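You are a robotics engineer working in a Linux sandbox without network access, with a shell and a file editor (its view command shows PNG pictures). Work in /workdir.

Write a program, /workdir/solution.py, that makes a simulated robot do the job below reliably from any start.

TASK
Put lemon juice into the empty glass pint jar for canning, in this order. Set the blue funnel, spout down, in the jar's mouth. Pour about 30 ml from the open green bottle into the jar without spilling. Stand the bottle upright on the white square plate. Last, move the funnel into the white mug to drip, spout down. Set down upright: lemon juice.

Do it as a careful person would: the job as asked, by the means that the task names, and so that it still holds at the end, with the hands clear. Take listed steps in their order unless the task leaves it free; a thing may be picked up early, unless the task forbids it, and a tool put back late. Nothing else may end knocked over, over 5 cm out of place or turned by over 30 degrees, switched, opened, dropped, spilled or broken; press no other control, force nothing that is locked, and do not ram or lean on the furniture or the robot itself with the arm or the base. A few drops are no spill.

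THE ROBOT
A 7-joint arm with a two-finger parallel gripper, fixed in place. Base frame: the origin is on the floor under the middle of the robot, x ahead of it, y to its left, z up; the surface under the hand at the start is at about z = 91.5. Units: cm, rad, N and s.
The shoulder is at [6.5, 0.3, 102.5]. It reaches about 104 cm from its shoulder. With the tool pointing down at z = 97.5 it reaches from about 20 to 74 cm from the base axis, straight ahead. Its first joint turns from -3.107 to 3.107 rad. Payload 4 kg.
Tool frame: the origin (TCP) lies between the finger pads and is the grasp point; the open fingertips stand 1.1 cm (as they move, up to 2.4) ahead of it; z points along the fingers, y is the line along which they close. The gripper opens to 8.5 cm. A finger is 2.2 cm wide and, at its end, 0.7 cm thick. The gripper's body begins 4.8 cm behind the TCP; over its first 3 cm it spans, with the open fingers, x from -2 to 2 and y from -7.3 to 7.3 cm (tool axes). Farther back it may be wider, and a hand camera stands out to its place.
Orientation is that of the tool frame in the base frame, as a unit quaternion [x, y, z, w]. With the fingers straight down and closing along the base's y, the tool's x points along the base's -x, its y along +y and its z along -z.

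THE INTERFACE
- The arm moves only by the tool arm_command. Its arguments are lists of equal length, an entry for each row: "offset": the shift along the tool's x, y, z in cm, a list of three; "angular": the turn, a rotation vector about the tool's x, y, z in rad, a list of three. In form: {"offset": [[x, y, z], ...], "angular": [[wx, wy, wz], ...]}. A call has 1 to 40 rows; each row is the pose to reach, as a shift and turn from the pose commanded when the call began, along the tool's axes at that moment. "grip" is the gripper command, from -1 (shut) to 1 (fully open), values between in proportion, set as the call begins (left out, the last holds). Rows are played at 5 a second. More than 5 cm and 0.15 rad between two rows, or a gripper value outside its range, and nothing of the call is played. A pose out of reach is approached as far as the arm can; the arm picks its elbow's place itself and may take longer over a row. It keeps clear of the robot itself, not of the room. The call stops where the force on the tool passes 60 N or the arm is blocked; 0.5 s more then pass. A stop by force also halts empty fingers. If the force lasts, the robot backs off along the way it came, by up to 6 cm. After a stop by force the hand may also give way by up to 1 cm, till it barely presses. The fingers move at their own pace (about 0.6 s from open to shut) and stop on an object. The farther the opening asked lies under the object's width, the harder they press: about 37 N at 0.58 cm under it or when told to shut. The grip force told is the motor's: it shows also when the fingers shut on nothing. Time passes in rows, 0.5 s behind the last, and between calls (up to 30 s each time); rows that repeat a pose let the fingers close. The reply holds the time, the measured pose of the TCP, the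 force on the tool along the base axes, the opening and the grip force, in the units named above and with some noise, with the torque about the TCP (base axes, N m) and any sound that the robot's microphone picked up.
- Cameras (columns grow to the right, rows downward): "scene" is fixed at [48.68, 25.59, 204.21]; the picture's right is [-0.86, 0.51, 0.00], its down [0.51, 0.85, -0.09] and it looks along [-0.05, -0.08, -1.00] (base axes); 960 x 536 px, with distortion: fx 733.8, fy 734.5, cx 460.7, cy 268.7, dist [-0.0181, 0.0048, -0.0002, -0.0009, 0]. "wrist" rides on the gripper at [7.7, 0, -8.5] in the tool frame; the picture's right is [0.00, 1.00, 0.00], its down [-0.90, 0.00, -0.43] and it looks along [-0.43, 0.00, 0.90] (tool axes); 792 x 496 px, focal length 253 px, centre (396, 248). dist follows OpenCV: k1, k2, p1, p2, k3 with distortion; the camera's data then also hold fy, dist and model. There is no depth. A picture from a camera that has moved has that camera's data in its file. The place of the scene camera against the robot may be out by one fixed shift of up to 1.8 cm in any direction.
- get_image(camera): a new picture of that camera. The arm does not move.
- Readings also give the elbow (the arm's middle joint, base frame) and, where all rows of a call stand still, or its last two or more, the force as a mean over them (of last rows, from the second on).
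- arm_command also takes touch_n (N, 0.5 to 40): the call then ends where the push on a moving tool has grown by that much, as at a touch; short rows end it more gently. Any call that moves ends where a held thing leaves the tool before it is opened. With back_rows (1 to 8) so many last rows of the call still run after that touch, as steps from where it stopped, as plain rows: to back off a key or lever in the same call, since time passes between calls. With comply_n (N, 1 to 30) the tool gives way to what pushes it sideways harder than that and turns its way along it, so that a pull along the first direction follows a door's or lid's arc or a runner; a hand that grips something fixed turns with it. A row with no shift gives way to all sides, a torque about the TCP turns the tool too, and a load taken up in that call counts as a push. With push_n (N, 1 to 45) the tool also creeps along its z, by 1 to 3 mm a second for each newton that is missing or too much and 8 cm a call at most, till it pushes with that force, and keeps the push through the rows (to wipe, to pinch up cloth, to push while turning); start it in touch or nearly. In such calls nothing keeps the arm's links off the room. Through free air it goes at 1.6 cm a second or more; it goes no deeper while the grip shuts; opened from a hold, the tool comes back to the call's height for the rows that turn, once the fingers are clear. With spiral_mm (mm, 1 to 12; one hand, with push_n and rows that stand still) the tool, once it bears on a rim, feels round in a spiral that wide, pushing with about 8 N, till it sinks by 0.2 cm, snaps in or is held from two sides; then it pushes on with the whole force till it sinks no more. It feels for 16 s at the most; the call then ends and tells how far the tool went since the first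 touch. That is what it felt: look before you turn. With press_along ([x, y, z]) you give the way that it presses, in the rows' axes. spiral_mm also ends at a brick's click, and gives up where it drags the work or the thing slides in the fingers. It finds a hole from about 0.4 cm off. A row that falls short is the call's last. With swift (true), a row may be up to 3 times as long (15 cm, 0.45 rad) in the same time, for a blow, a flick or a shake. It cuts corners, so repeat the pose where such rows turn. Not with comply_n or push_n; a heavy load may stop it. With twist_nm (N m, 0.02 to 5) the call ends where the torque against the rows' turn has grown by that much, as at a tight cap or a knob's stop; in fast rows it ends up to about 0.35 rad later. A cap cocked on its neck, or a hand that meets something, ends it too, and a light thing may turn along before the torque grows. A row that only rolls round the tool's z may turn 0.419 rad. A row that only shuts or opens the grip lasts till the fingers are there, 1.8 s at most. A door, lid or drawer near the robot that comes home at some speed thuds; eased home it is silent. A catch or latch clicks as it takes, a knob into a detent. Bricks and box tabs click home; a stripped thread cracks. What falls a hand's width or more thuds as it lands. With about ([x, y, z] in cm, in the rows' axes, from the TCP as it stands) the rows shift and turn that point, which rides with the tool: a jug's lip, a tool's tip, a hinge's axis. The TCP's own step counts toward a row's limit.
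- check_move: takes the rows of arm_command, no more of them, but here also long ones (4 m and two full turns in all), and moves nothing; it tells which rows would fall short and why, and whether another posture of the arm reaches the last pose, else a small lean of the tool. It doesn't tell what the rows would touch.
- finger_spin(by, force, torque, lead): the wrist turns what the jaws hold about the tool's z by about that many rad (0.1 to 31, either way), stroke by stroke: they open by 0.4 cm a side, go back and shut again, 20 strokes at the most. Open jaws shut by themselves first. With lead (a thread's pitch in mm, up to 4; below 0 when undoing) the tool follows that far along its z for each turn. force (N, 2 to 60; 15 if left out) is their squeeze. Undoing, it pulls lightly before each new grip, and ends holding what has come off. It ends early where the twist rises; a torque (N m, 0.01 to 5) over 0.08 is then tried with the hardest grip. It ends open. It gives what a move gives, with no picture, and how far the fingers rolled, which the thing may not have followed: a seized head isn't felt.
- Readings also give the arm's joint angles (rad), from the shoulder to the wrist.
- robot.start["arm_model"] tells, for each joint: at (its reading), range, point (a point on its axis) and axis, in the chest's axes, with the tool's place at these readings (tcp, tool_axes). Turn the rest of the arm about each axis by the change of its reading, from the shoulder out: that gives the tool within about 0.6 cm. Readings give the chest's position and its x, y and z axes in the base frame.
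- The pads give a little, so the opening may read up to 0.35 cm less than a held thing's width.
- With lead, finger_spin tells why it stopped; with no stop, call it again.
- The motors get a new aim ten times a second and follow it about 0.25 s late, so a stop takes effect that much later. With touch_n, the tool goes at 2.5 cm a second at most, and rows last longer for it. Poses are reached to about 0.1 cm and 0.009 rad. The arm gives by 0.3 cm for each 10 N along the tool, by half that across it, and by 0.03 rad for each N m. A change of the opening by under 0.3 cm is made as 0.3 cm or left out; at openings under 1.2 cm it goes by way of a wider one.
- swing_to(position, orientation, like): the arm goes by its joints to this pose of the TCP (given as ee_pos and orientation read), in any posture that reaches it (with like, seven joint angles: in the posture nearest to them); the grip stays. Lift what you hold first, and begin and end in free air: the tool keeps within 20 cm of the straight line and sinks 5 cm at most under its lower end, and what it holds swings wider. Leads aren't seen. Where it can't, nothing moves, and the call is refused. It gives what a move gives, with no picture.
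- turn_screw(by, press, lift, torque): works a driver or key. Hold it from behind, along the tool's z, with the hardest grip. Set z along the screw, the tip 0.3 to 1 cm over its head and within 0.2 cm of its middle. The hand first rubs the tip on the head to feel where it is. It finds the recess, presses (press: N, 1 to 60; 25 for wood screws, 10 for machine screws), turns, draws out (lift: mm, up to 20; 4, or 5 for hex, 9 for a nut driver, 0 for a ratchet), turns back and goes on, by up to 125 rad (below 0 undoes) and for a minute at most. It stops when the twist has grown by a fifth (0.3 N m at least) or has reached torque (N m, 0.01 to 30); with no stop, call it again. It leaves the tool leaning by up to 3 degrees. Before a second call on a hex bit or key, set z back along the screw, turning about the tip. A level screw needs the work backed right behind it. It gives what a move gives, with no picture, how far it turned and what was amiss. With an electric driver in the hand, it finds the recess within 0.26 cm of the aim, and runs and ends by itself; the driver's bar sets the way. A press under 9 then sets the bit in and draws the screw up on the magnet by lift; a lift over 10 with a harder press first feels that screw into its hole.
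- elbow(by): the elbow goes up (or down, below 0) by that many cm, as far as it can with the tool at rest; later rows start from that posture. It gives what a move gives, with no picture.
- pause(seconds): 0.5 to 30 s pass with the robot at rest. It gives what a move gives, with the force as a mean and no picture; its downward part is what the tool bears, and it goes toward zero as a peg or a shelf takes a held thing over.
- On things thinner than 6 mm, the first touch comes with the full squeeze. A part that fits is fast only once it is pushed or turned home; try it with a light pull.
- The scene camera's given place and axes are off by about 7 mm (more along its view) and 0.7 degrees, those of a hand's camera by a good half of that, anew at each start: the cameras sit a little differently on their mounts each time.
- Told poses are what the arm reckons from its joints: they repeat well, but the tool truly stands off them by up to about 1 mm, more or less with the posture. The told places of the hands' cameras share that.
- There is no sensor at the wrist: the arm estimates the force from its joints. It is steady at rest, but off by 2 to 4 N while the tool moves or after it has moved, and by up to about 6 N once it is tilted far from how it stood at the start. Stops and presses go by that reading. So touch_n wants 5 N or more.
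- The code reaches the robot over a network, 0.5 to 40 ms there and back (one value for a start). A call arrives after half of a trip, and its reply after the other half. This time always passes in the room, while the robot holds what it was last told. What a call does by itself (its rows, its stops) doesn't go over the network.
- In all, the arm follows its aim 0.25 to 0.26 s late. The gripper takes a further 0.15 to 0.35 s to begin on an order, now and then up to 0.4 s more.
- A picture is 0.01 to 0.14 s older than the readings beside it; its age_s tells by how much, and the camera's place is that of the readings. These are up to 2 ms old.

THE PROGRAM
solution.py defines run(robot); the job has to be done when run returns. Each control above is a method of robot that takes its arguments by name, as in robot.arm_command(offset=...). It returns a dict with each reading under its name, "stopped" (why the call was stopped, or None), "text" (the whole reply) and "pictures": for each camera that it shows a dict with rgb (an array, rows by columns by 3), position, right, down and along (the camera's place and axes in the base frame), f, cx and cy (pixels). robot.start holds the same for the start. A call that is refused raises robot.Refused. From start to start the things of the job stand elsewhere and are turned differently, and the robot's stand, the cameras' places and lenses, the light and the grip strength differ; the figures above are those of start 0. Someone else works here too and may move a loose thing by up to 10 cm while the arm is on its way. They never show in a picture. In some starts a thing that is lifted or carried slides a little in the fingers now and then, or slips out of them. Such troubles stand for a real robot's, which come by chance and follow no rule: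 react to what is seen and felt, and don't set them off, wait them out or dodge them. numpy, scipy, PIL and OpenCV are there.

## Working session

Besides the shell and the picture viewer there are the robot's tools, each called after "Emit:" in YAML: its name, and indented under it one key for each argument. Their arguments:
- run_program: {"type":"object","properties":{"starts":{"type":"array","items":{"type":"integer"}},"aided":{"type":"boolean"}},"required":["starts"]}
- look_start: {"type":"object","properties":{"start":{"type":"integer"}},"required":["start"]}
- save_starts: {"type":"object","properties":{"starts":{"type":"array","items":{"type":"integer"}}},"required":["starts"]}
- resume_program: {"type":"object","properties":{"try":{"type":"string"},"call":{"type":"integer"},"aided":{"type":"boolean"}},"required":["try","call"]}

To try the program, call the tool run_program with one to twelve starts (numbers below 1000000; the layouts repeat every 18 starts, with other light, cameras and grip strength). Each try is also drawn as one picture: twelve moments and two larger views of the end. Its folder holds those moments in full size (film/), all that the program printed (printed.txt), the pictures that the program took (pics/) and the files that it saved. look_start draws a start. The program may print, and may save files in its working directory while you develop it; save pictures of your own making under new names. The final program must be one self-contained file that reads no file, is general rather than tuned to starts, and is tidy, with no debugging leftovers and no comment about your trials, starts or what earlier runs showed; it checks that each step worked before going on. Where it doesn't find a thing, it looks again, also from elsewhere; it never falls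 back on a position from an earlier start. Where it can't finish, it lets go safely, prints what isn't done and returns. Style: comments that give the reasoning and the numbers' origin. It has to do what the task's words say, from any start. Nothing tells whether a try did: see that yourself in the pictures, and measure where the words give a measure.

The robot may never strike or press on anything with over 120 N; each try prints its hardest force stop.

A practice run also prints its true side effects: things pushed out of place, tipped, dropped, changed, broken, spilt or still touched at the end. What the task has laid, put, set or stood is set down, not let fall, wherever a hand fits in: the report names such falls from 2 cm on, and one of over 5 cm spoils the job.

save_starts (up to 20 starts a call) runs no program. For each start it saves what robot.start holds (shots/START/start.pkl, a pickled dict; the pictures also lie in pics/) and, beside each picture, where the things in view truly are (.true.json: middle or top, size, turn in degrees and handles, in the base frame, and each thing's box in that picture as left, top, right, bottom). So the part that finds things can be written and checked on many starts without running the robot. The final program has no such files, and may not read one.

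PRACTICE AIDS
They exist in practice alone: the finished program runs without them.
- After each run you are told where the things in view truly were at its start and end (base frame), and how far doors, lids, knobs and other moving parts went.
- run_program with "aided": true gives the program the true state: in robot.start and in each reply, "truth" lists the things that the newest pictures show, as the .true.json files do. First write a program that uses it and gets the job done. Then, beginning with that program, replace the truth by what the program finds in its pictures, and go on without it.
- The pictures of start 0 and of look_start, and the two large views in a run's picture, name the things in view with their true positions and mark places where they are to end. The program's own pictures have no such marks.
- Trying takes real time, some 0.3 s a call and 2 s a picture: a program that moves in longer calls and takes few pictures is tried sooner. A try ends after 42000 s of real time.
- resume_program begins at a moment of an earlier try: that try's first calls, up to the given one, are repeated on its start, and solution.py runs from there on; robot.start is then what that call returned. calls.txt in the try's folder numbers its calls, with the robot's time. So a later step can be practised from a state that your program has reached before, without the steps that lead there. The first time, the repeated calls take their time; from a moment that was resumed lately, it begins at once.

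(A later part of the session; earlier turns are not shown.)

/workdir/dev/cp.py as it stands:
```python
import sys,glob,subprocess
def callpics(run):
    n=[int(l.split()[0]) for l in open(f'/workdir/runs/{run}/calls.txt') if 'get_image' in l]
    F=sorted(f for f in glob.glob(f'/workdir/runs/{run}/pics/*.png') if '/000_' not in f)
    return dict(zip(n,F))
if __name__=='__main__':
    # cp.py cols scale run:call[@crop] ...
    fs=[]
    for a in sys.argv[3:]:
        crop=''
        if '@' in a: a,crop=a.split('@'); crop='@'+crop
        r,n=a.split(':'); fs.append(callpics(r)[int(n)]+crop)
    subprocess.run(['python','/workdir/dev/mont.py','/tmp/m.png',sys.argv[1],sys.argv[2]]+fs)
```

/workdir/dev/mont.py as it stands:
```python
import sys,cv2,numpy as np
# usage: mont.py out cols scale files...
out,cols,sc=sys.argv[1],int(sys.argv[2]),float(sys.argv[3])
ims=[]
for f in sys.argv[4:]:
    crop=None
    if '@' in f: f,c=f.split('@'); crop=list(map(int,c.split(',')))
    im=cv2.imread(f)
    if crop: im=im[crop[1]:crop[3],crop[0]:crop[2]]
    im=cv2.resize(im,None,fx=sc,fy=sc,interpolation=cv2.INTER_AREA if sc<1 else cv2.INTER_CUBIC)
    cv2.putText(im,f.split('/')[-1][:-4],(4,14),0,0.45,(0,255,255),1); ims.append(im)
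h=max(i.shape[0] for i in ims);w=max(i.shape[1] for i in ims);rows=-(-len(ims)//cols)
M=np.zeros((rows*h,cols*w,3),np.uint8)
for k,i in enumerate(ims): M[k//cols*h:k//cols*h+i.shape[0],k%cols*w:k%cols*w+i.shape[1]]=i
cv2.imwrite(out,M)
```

```bash
cd /workdir/dev; cp ../solution.py good_019.py; cd ../runs; for s in 24 30 31; do echo "== $s"; grep -h "juice\|surplus\|Trying\|lower\|survey" 019_start$s/log.txt | cut -c1-190; done; echo == 33; grep -v "support" 019_start33/log.txt | sed -n '/has_room/,$p' | cut -c1-175
```

```text
== 24
#11 t18 survey real27 f[48.83 -4.74 97.25] l0.2 bottle[51.31 17.37] plate[70.43 -1.47] berries[89.34 -6.73] mug[ 32.05 -13.27] jar[32.11 11.57] st36.0
#30 lower 0.9016666967240354
#43 t76 survey real139 f[ 32.15  11.03 107.9 ] l1.3 bottle[51.34 17.3 ] plate[70.33 -1.51] berries[89.3  -6.71] mug[ 32.04 -13.3 ] jar[32.15 11.03] st36.0
#56 t114 juice 756.6
dip juice726.6 want21.0 [71.86 80.23] 14
#62 t124 juice 759.3
dip juice771.3 want21.0 [69.44 78.43] 14
#71 t144 juice 735.1
surplus 22.4 after 24.3
dip juice757.5 want5.7 [70.28 79.7 ] 7
#80 t162 juice 727.6
#86 lower 0.9659644372021035
#100 t204 survey real952 f[ 32.14  11.04 107.87] l1.6 bottle[70.66 -1.46] plate[70.33 -1.51] berries[89.46 -7.16] mug[ 32.03 -13.27] jar[32.14 11.04] st36.0
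#119 lower 0.9841006914253825
#132 t252 survey real1062 f[ 32.01 -13.44 104.49] l1.2 bottle[70.68 -1.46] plate[70.33 -1.51] berries[89.32 -7.19] mug[ 32.01 -13.44] jar[32.14 11.44] st36.0
== 30
#11 t19 survey real28 f[50.54 -4.13 97.26] l0.3 bottle[65.65 25.96] plate[70.45 -1.73] berries[88.99 -6.64] mug[34.11 -8.06] jar[44.33 18.67] st36.4
#30 lower 0.9799925472987354
#43 t77 survey real138 f[ 44.08  18.88 108.  ] l0.2 bottle[65.75 26.01] plate[70.22 -1.56] berries[88.82 -6.62] mug[34.12 -7.96] jar[44.08 18.88] st36.4
#56 t113 juice 776.6
dip juice746.6 want21.0 [70.88 79.49] 14
#62 t123 juice 777.1
dip juice789.1 want21.0 [68.19 77.51] 14
#71 t143 juice 754.2
surplus 17.6 after 22.9
dip juice771.8 want7.1 [69.4  78.28] 8
#80 t161 juice 746.6
#86 lower 1.0514601613344325
#100 t197 survey real957 f[ 44.06  18.91 107.91] l0.5 bottle[70.51 -1.68] plate[70.22 -1.56] berries[89.4  -6.89] mug[34.09 -7.93] jar[44.06 18.91] st36.4
#119 lower 1.0657670793698486
#132 t244 survey real1065 f[ 33.97  -7.89 104.58] l2.5 bottle[70.48 -1.66] plate[70.22 -1.56] berries[89.35 -6.88] mug[33.97 -7.89] jar[44.22 18.78] st36.4
== 31
#11 t19 survey real29 f[52.    3.4  97.25] l0.1 bottle[65.06 32.27] plate[75.39  3.29] berries[96.01 -1.78] mug[39.26 10.62] jar[51.19 30.31] st41.2
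Trying again, as the funnel has been moved.
#26 t51 survey real104 f[48.    0.14 97.24] l0.2 bottle[65.29 32.6 ] plate[75.76  3.55] berries[95.92 -2.14] mug[39.32 10.75] jar[51.25 30.49] st41.2
#45 lower 3.1341690851573105
#49 lower 1.00721615514162
#62 t121 survey real256 f[ 51.52  30.89 107.7 ] l0.7 bottle[65.28 32.63] plate[75.67  3.59] berries[95.8  -1.99] mug[39.31 10.79] jar[51.52 30.89] st41.2
#75 t154 juice 769.1
dip juice739.1 want21.0 [71.26 79.78] 14
#81 t162 juice 768.8
dip juice780.8 want21.0 [68.8  77.96] 14
#90 t182 juice 746.6
surplus 15.7 after 22.2
dip juice762.3 want7.8 [69.99 79.05] 8
#99 t201 juice 736.9
#105 lower 1.1907149915664093
#119 t239 survey real1136 f[ 51.51  30.87 107.76] l0.9 bottle[76.81  3.1 ] plate[75.67  3.59] berries[95.95 -1.72] mug[39.37 10.73] jar[51.51 30.87] st41.2
#138 lower 0.9313798087764695
#151 t287 survey real1232 f[ 39.4   10.85 104.39] l1.6 bottle[76.76  3.12] plate[75.67  3.59] berries[95.95 -1.55] mug[39.4  10.85] jar[50.96 30.45] st41.2
== 33
#11 t18 has_room True [54.57 28.73] real40
route the funnel: gap2.9 cost2.3 
#13 t33 funnel [47.95 -3.62 94.39] lean0.3  T[48.0, -3.6, 94.4] tilt0 z[91.5, 97.3]
#15 t34 funnel [47.94 -3.62 94.4 ] lean0.1  T[48.0, -3.6, 94.4] tilt0 z[91.5, 97.3]
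#21 t42 held f [47.91 -3.77 95.88] lean0.3 [ 0.07  5.18 -0.48]  T[48.0, -3.7, 95.9] tilt0 z[93.0, 98.9]
route the jar: gap5.0 cost0.5 
#25 t48 held f [ 37.02  -1.12 108.66] lean1.5 [-0.04  5.29 -0.24]  T[36.9, -1.0, 108.9] tilt3 z[105.6, 112.1]
mouth [35.7  11.14] -> [35.66 11.1 ] cam [ 35.67  11.1  119.03]
#28 t52 held f [ 35.74  10.92 108.64] lean0.9 [-0.04  5.42 -0.01]  T[35.6, 11.1, 108.8] tilt2 z[105.7, 112.0]
  #30 STOP stopped in row 6: the force on the tool changed by as much as was aske [31.88, 15.02, 109.84] [1.8, 3.3, -3.4]
#30 lower 2.903933662661103
#32 t56 held f [ 35.67  11.1  108.46] lean0.4 [-0.05  5.43  0.02]  T[35.5, 11.2, 108.7] tilt1 z[105.6, 111.8]
  #34 STOP stopped in row 7: the force on the tool changed by as much as was aske [31.8, 15.1, 109.83] [1.7, 3.4, -2.1]
#34 lower 2.863243224149059
#36 t60 held f [ 35.54  11.17 108.54] lean0.7 [-0.04  5.41  0.01]  T[35.4, 11.3, 108.8] tilt1 z[105.7, 111.8]
  #38 STOP stopped in row 6: the force on the tool changed by as much as was aske [31.96, 14.82, 109.82] [0.6, 1.4, -1.0]
#38 lower 2.86072593022935
#40 t64 held f [ 35.72  10.94 108.36] lean0.3 [-0.05  5.44  0.08]  T[35.6, 11.1, 108.6] tilt2 z[105.5, 111.7]
  #42 STOP stopped in row 6: the force on the tool changed by as much as was aske [32.03, 15.19, 109.89] [1.0, 1.2, -2.1]
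#42 lower 2.8648765771043543
#44 t68 held f [ 35.8   11.26 108.51] lean0.5 [-0.01  5.42  0.05]  T[35.7, 11.4, 108.7] tilt1 z[105.7, 111.8]
  #46 STOP stopped in row 6: the force on the tool changed by as much as was aske [31.7, 15.01, 109.9] [1.7, 2.6, -1.9]
#46 lower 2.904416211535704
#48 t72 held f [ 35.39  11.06 108.41] lean0.0 [-0.    5.43  0.08]  T[35.2, 11.2, 108.7] tilt2 z[105.5, 111.8]
  #50 STOP stopped in row 13: the force on the tool changed by as much as was ask [32.12, 14.84, 107.8] [1.7, 2.8, -2.5]
#50 lower 0.7748741970736006
#52 t80 seated [35.66 11.1 ]  T[35.7, 11.1, 97.9] tilt0 z[91.5, 104.3]
#55 t87 swing [0.031, -0.494, 0.14, 1.477, 0.002, 1.545, 0.112]
#63 t94 survey real181 f[ 35.7   11.07 107.89] l0.5 bottle[54.62 28.74] plate[70.2  -1.63] berries[88.88 -6.92] mug[ 33.12 -10.58] jar[35.7  11.07] st36.0
#63 t94 has_room True [54.62 28.74] real187
#64 t113 swing [1.737, -0.529, 1.881, 1.543, 2.22, -1.326, -1.471]
route the bottle: gap2.9 cost4.1 
#68 t124 bottle [54.67 29.1 ]  T[54.7, 28.9, 103.7] tilt0 z[91.5, 115.8]
#74 t131 held b [ 54.61  29.19 104.68] lean0.7 [-0.42 -0.02 14.8 ] o6.96 g39.7  T[54.6, 29.1, 104.6] tilt0 z[92.4, 116.8]
#76 t133 held b [ 54.6   29.17 104.7 ] lean0.5 [-0.39 -0.03 14.77] o6.96 g39.9  T[54.6, 29.1, 104.6] tilt0 z[92.4, 116.8]
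#76 t133 juice 767.1
dip juice737.1 want21.0 [71.37 79.85] 14
route the pouring place: gap2.9 cost2.6 (100, -1)
Trying again, as the bottle is not properly in the fingers.
  #87 STOP stopped in row 20: the force on the tool changed by as much as was ask [54.7, 28.73, 109.81] [0.5, 2.2, -6.0]
  #88 STOP stopped in row 3: the force on the tool changed by as much as was aske [54.74, 28.78, 109.81] [0.9, 3.3, -4.7]
#88 lower 4.040312243581511
Trying again, as it found no way there; nothing moved.
#95 t174 swing [0.035, -0.496, 0.136, 1.482, 0.007, 1.541, 0.108]
#103 t181 survey real411 f[ 35.69  11.07 107.88] l0.7 bottle[54.79 29.3 ] plate[70.19 -1.63] berries[88.85 -6.93] mug[ 33.11 -10.59] jar[35.69 11.07] st36.0
#103 t181 has_room True [54.79 29.3 ] real417
#104 t200 swing [1.737, -0.531, 1.878, 1.539, 2.225, -1.325, -1.475]
route the bottle: gap2.9 cost4.1 
#108 t210 bottle [54.85 29.67]  T[54.9, 29.5, 103.7] tilt0 z[91.5, 115.9]
#114 t219 held b [ 54.84  29.88 103.79] lean2.0 [-0.47 -0.01 15.71] o6.96 g37.0  T[54.9, 29.7, 103.7] tilt0 z[91.5, 115.9]
#116 t221 held b [ 54.83  29.8  103.84] lean1.5 [-0.44 -0.01 15.66] o6.96 g35.7  T[54.9, 29.7, 103.7] tilt0 z[91.5, 115.9]
#116 t221 juice 766.0
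dip juice736.0 want21.0 [71.42 79.89] 14
route the pouring place: gap2.9 cost3.3 (110, -1)
#122 t231 held b [ 47.62  15.38 116.16] lean0.5 [-0.46 -0.01 15.65] o6.93 g36.7  T[47.8, 15.3, 116.0] tilt2 z[103.7, 128.4]
#122 t231 juice 768.0
dip juice780.0 want21.0 [68.85 78.  ] 14
#125 t237 held b [ 47.6   15.44 113.27] lean68.6 [-0.46 -0.04 15.59] o6.96 g37.6  T[47.9, 15.4, 113.3] tilt68 z[104.0, 122.6]
#125 t237 funnel [ 35.68  11.04 105.02] lean0.6  T[35.7, 11.1, 105.1] tilt0 z[102.2, 108.0]
Trying again, as the bottle has slid too far to be poured from.
  #137 STOP stopped in row 5: the force on the tool changed by as much as was aske [54.88, 30.02, 108.26] [1.2, 2.4, -5.0]
#137 lower 0.6687110816996409
Trying again, as it found no way there; nothing moved.
#144 t280 swing [0.031, -0.496, 0.136, 1.48, 0.005, 1.543, 0.11]
#152 t287 survey real1045 f[ 35.7   11.04 107.87] l0.7 bottle[54.85 30.3 ] plate[70.19 -1.65] berries[88.87 -7.04] mug[ 33.12 -10.59] jar[35.7  11.04] st36.0
#152 t287 has_room True [54.85 30.3 ] real1050
#153 t304 swing [1.738, -0.531, 1.883, 1.541, 2.224, -1.326, -1.473]
route the bottle: gap2.9 cost5.2 
#157 t314 bottle [54.89 30.69]  T[54.9, 30.5, 103.7] tilt0 z[91.5, 115.8]
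#163 t321 held b [ 54.94  30.73 104.71] lean0.7 [-0.47 -0.08 14.8 ] o6.96 g40.6  T[55.0, 30.6, 104.6] tilt1 z[92.4, 116.9]
#165 t323 held b [ 54.94  30.71 104.72] lean0.5 [-0.46 -0.08 14.78] o6.96 g40.1  T[55.0, 30.6, 104.6] tilt1 z[92.4, 116.9]
#165 t323 juice 745.2
dip juice715.2 want21.0 [72.36 80.62] 14
route the pouring place: gap2.5 cost4.9 (120, -1)
#171 t333 held b [ 47.1   16.55 116.16] lean9.5 [ 0.03 -0.17 14.87] o6.93 g37.9  T[46.8, 17.3, 116.0] tilt1 z[103.7, 128.3]
#171 t333 juice 750.1
dip juice762.1 want12.2 [70.01 78.83] 10
Trying again, as the bottle has slid too far to be poured from.
  #180 STOP stopped in row 24: the force on the tool changed by as much as was ask [55.04, 31.44, 108.13] [2.4, 4.9, -11.0]
  #181 STOP stopped in row 7: the force on the tool changed by as much as was aske [55.0, 31.52, 106.89] [1.9, 1.5, -4.9]
#181 lower 0.8905655500566638
Trying again, as it found no way there; nothing moved.
#188 t377 swing [0.033, -0.492, 0.14, 1.477, 0.002, 1.548, 0.11]
#196 t384 survey real1568 f[ 35.7   11.05 107.87] l0.7 bottle[54.96 31.93] plate[70.19 -1.63] berries[88.54 -6.93] mug[ 33.12 -10.62] jar[35.7  11.05] st36.0
#196 t384 has_room True [54.96 31.93] real1573
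#197 t400 swing [1.737, -0.531, 1.878, 1.545, 2.222, -1.323, -1.471]
route the bottle: gap1.5 cost10.2 
#201 t410 bottle [55.01 32.21]  T[55.0, 32.1, 103.7] tilt0 z[91.5, 115.8]
#207 t418 held b [ 55.17  32.39 104.21] lean2.7 [-0.82 -0.04 14.79] o6.96 g39.5  T[55.2, 32.1, 104.1] tilt0 z[91.9, 116.3]
#209 t420 held b [ 55.16  32.25 104.29] lean1.6 [-0.74 -0.05 14.7 ] o6.96 g39.6  T[55.2, 32.1, 104.1] tilt0 z[91.9, 116.3]
#209 t420 juice 741.6
dip juice711.6 want21.0 [72.51 80.74] 14
route the pouring place: gap1.1 cost10.7 (120, -1)
#215 t429 held b [ 46.65  17.47 115.47] lean0.4 [-0.77 -0.03 15.41] o6.93 g37.3  T[46.8, 17.4, 115.3] tilt1 z[103.1, 127.6]
#215 t429 juice 745.8
dip juice757.8 want7.8 [70.26 79.24] 8
#218 t436 held b [ 46.68  17.4  110.37] lean69.8 [-0.81 -0.09 15.36] o6.93 g37.7  T[47.0, 17.3, 110.4] tilt70 z[101.3, 119.5]
#218 t436 funnel [ 35.69  11.02 105.  ] lean0.4  T[35.8, 11.1, 105.1] tilt0 z[102.2, 108.0]
#224 t447 held b [ 46.79  17.34 116.13] lean0.8 [-0.77 -0.05 15.4 ] o6.93 g37.1  T[46.9, 17.3, 116.0] tilt2 z[103.7, 128.3]
#224 t447 juice 736.1
route the plate: gap4.2 cost4.6 
#228 t455 held b [ 70.17  -1.62 107.2 ] lean0.3 [-0.73 -0.06 15.45] o6.93 g37.2  T[70.2, -1.7, 107.1] tilt1 z[94.8, 119.4]
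  #230 STOP stopped in row 10: the force on the tool changed by as much as was ask [69.86, -2.36, 107.43] [3.1, 2.6, -5.2]
#230 lower 1.0756118018611431
#231 t459 held b [ 70.21  -1.66 104.18] lean0.5 [-0.76 -0.05 15.45] o6.93 g37.8  T[70.2, -1.8, 104.1] tilt1 z[91.9, 116.3]
#236 t476 swing [0.033, -0.497, 0.14, 1.484, 0.0, 1.539, 0.115]
#244 t483 survey real2223 f[ 35.71  11.03 107.91] l0.5 bottle[70.46 -1.84] plate[70.19 -1.63] berries[89.27 -7.23] mug[ 33.13 -10.56] jar[35.71 11.03] st36.0
route the funnel: gap2.8 cost3.3 
#246 t489 funnel [ 35.74  11.03 105.02] lean0.5  T[35.8, 11.1, 105.1] tilt0 z[102.1, 108.0]
#248 t490 funnel [ 35.77  11.07 105.02] lean0.4  T[35.8, 11.1, 105.1] tilt0 z[102.1, 108.0]
#254 t498 held f [ 35.75  11.07 106.39] lean1.0 [-2.57 -4.51 -0.47]  T[35.7, 11.0, 106.4] tilt1 z[103.4, 109.5]
route the mug: gap2.7 cost2.4 
#258 t502 held f [ 31.2    1.63 110.04] lean0.5 [-2.57 -4.47 -0.54]  T[31.2, 1.7, 110.1] tilt0 z[107.1, 113.0]
mouth [ 33.12 -10.72] -> [ 33.07 -10.68] cam [ 32.66 -11.16 119.59]
#261 t506 held f [ 33.11 -10.69 105.46] lean0.1 [-2.55 -4.5  -0.54]  T[33.1, -10.7, 105.5] tilt0 z[102.5, 108.4]
  #263 STOP stopped in row 12: the force on the tool changed by as much as was ask [30.52, -15.12, 104.0] [1.3, 3.1, -0.4]
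#263 lower 0.9916508508150343
#265 t514 seated [ 33.07 -10.68]  T[32.3, -8.9, 96.2] tilt0 z[91.5, 101.0]
#268 t523 swing [0.031, -0.496, 0.138, 1.48, 0.002, 1.543, 0.115]
#276 t530 survey real2327 f[ 33.07 -10.64 104.55] l1.8 bottle[70.36 -1.86] plate[70.19 -1.63] berries[89.21 -7.37] mug[ 33.07 -10.64] jar[35.79 11.14] st36.0
Done: 32 ml poured.
```

```bash
cd /workdir/dev; sed -n '78,84p;133,135p;170,176p' ../runs/019_start33/calls.txt | tr '\n' ';'; python cp.py 3 0.8 019_start33:82 019_start33:122 019_start33:134 019_start33:165 019_start33:171 019_start33:174
```

```text
78 139.9 s arm_command;79 140.8 s arm_command;80 140.8 s get_image;81 143.1 s pause;82 143.1 s get_image;83 143.9 s arm_command;84 144.6 s arm_command;133 251.3 s arm_command;134 254.0 s arm_command;135 254.7 s arm_command;170 333.1 s pause;171 333.1 s get_image;172 338.6 s arm_command;173 340.1 s pause;174 340.1 s get_image;175 345.0 s arm_command;176 346.1 s arm_command;Traceback (most recent call last):
  File "/workdir/dev/cp.py", line 12, in <module>
    r,n=a.split(':'); fs.append(callpics(r)[int(n)]+crop)
                                ~~~~~~~~~~~^^^^^^^^
KeyError: 134
```

View /tmp/m.png

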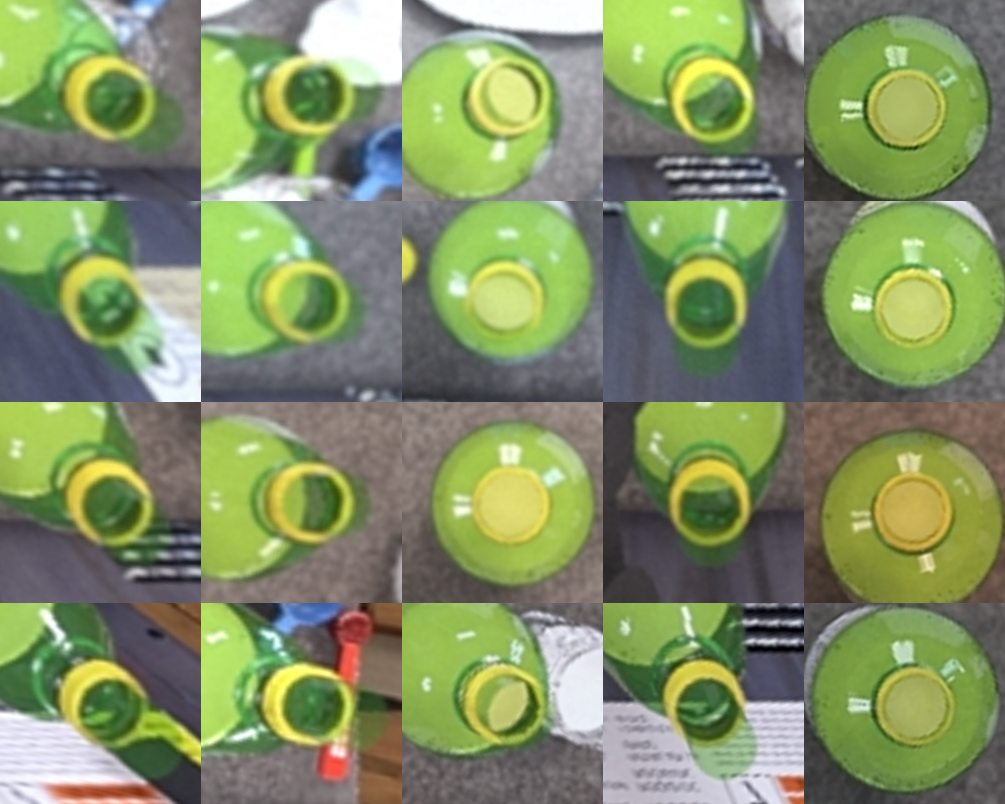

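```bash
cd /workdir/dev; python cp.py 3 0.8 019_start33:82 019_start33:122 019_start33:131 019_start33:165 019_start33:171 019_start33:174 && echo ok
```

```text
ok
```

View /tmp/m.png

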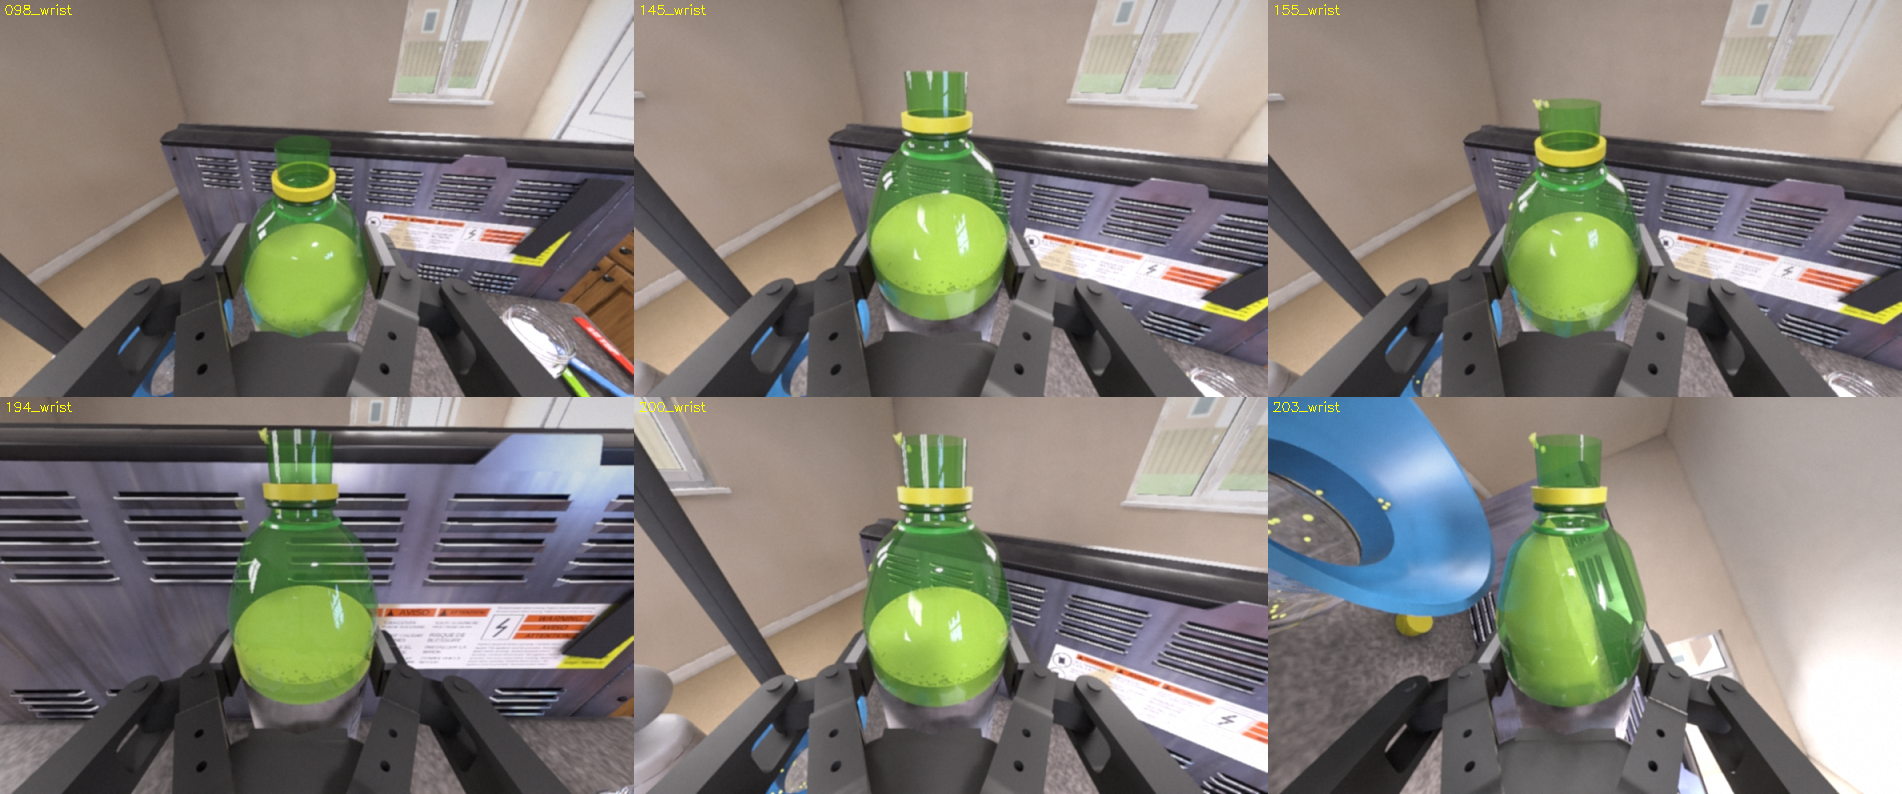

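```bash
cd /workdir/dev; wc -l src/*.py; cat build.sh; cat src/a_head.py
```

```text
  118 src/a_head.py
  419 src/b_see.py
  344 src/c_plan.py
  467 src/d_job.py
 1348 total
#!/bin/bash
# build.sh [debug tail]
cd /workdir/dev; cat src/a_head.py src/b_see.py src/c_plan.py src/d_job.py $1 > ../solution.py; python -m py_compile ../solution.py && wc -l ../solution.py
"""Funnel into the pint jar, 30 ml of lemon juice through it, bottle onto the plate, funnel into the mug.

The scene camera says roughly where things stand. The wrist camera, calibrated on the funnel, gives the
last millimetres, the pose of whatever is held, and the juice level. Every path is first rehearsed on a
model of the arm among the things found. Units are cm, N, s and ml; angles are in degrees unless noted.
"""
import copy
from collections import namedtuple

import cv2
import numpy as np
from scipy.ndimage import map_coordinates
from scipy.optimize import brentq, least_squares
from scipy.spatial.transform import Rotation

UP = np.array([0.0, 0.0, 1.0])
CAMERA = np.array([7.7, 0.0, -8.5])     # the wrist camera in the tool frame, from the robot's description
COUNTER = 91.5                  # height of the work surface, from the robot's description

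# Sizes of the things, measured in calibrated wrist pictures. Heights count from each thing's foot.
FUNNEL_R, FUNNEL_H, SPOUT_R = 5.93, 5.75, 2.75
FUNNEL_WALL, WALL_R = 32.0, 5.45    # the cone's slope against its axis, and where pads hold it at the rim
JAR_LIP_R, JAR_H = 3.1, 12.8
MUG_R, MUG_H = 3.9, 9.5
RIM_IN_JAR, RIM_IN_MUG = 16.45, 13.05   # height of the funnel's rim once its shoulder rests on the vessel
SEATS = {"jar": RIM_IN_JAR, "mug": RIM_IN_MUG}
PLATE_R, PLATE_H, PLATE_FLOOR = 11.2, 2.2, 0.6
BOTTLE_R, BOTTLE_H, MOUTH_R = 3.9, 24.35, 1.2
COLLAR_R, COLLAR_Z, COLLAR_H = 1.525, 22.7, 0.48    # the yellow ring on the bottle's neck
LABEL_TOP = 15.25
BOTTLE_Z = np.array([0.2, 0.8, 15.5, 17.7, 19.5, 20.7, 21.2, 21.6, 22.1, BOTTLE_H])
BOTTLE_INSIDE = np.array([3.3, 3.8, 3.8, 3.68, 3.2, 2.5, 2.0, 1.62, 1.17, 1.15])
BOTTLE_OUTSIDE = np.array([3.9, 3.9, 3.9, 3.78, 3.3, 2.6, 2.1, 1.75, 1.55, 1.25])
STOVE_H = 28.0                  # the stove's back, which walls in the counter on the left


class Trouble(Exception):
    """A step did not go as planned; the text says how."""


# ---------------------------------------------------------------------------------------------- geometry

class Pose(namedtuple("Pose", "p R")):
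    """A place and the three axes (columns of R) of a frame. a @ b puts b, given in a, into a's parent."""

    def __matmul__(self, other):
        return Pose(self.p + self.R @ other.p, self.R @ other.R)

    def inverse(self):
        return Pose(-self.R.T @ self.p, self.R.T)

    def carry(self, points):
        return points @ self.R.T + self.p

    def shifted(self, by):
        return Pose(self.p + by, self.R)

    def backed(self, by):
        return Pose(self.p - by * self.R[:, 2], self.R)

    def at_height(self, z):
        return Pose(np.r_[self.p[:2], z], self.R)


def unit(v):
    return v / np.linalg.norm(v)


def turn(axis, degrees):
    return Rotation.from_rotvec(np.radians(degrees) * np.asarray(axis, float)).as_matrix()


def heading(degrees):
    return turn(UP, degrees)[:, 0]


def lean(axis):
    """Degrees between an axis and the vertical."""
    return np.degrees(np.arccos(np.clip(axis[2], -1, 1)))


def apart(a, b):
    return np.hypot(a[0] - b[0], a[1] - b[1])


def upright(xy, height, yaw=0.0):
    return Pose(np.array([xy[0], xy[1], COUNTER + height]), turn(UP, yaw))


def along(point, axis):
    """The pose of a round thing with this axis, turned as little as possible from upright."""
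    side = np.cross(UP, axis)
    return Pose(np.asarray(point, float), turn(side / (np.linalg.norm(side) + 1e-12), lean(unit(axis))))


def tool_axes(yaw, pitch):
    """Fingers heading along yaw and pitched below level, with the camera on top."""
    return turn(UP, yaw) @ turn([0, 1, 0], pitch) @ np.array([[0.0, 0, 1], [0, -1, 0], [1, 0, 0]])


def circle(radius, z=0.0, count=120):
    t = np.linspace(0, 2 * np.pi, count, endpoint=False)
    return np.c_[radius * np.cos(t), radius * np.sin(t), np.full(count, z)]


def between(a, b, step=3.0, swing=6.0):
    """Evenly spaced poses from a (left out) to b, at most step cm and swing degrees apart."""
    w = Rotation.from_matrix(a.R.T @ b.R).as_rotvec()
    count = int(max(1, np.ceil(np.linalg.norm(b.p - a.p) / step), np.ceil(np.degrees(np.linalg.norm(w)) / swing)))
    shares = np.arange(1, count + 1) / count
    turns = Rotation.from_rotvec(np.outer(shares, w)).as_matrix()
    return [Pose(a.p + s * (b.p - a.p), a.R @ t) for s, t in zip(shares, turns)]


def through(poses, **spacing):
    return [pose for a, b in zip(poses, poses[1:]) for pose in between(a, b, **spacing)]
```

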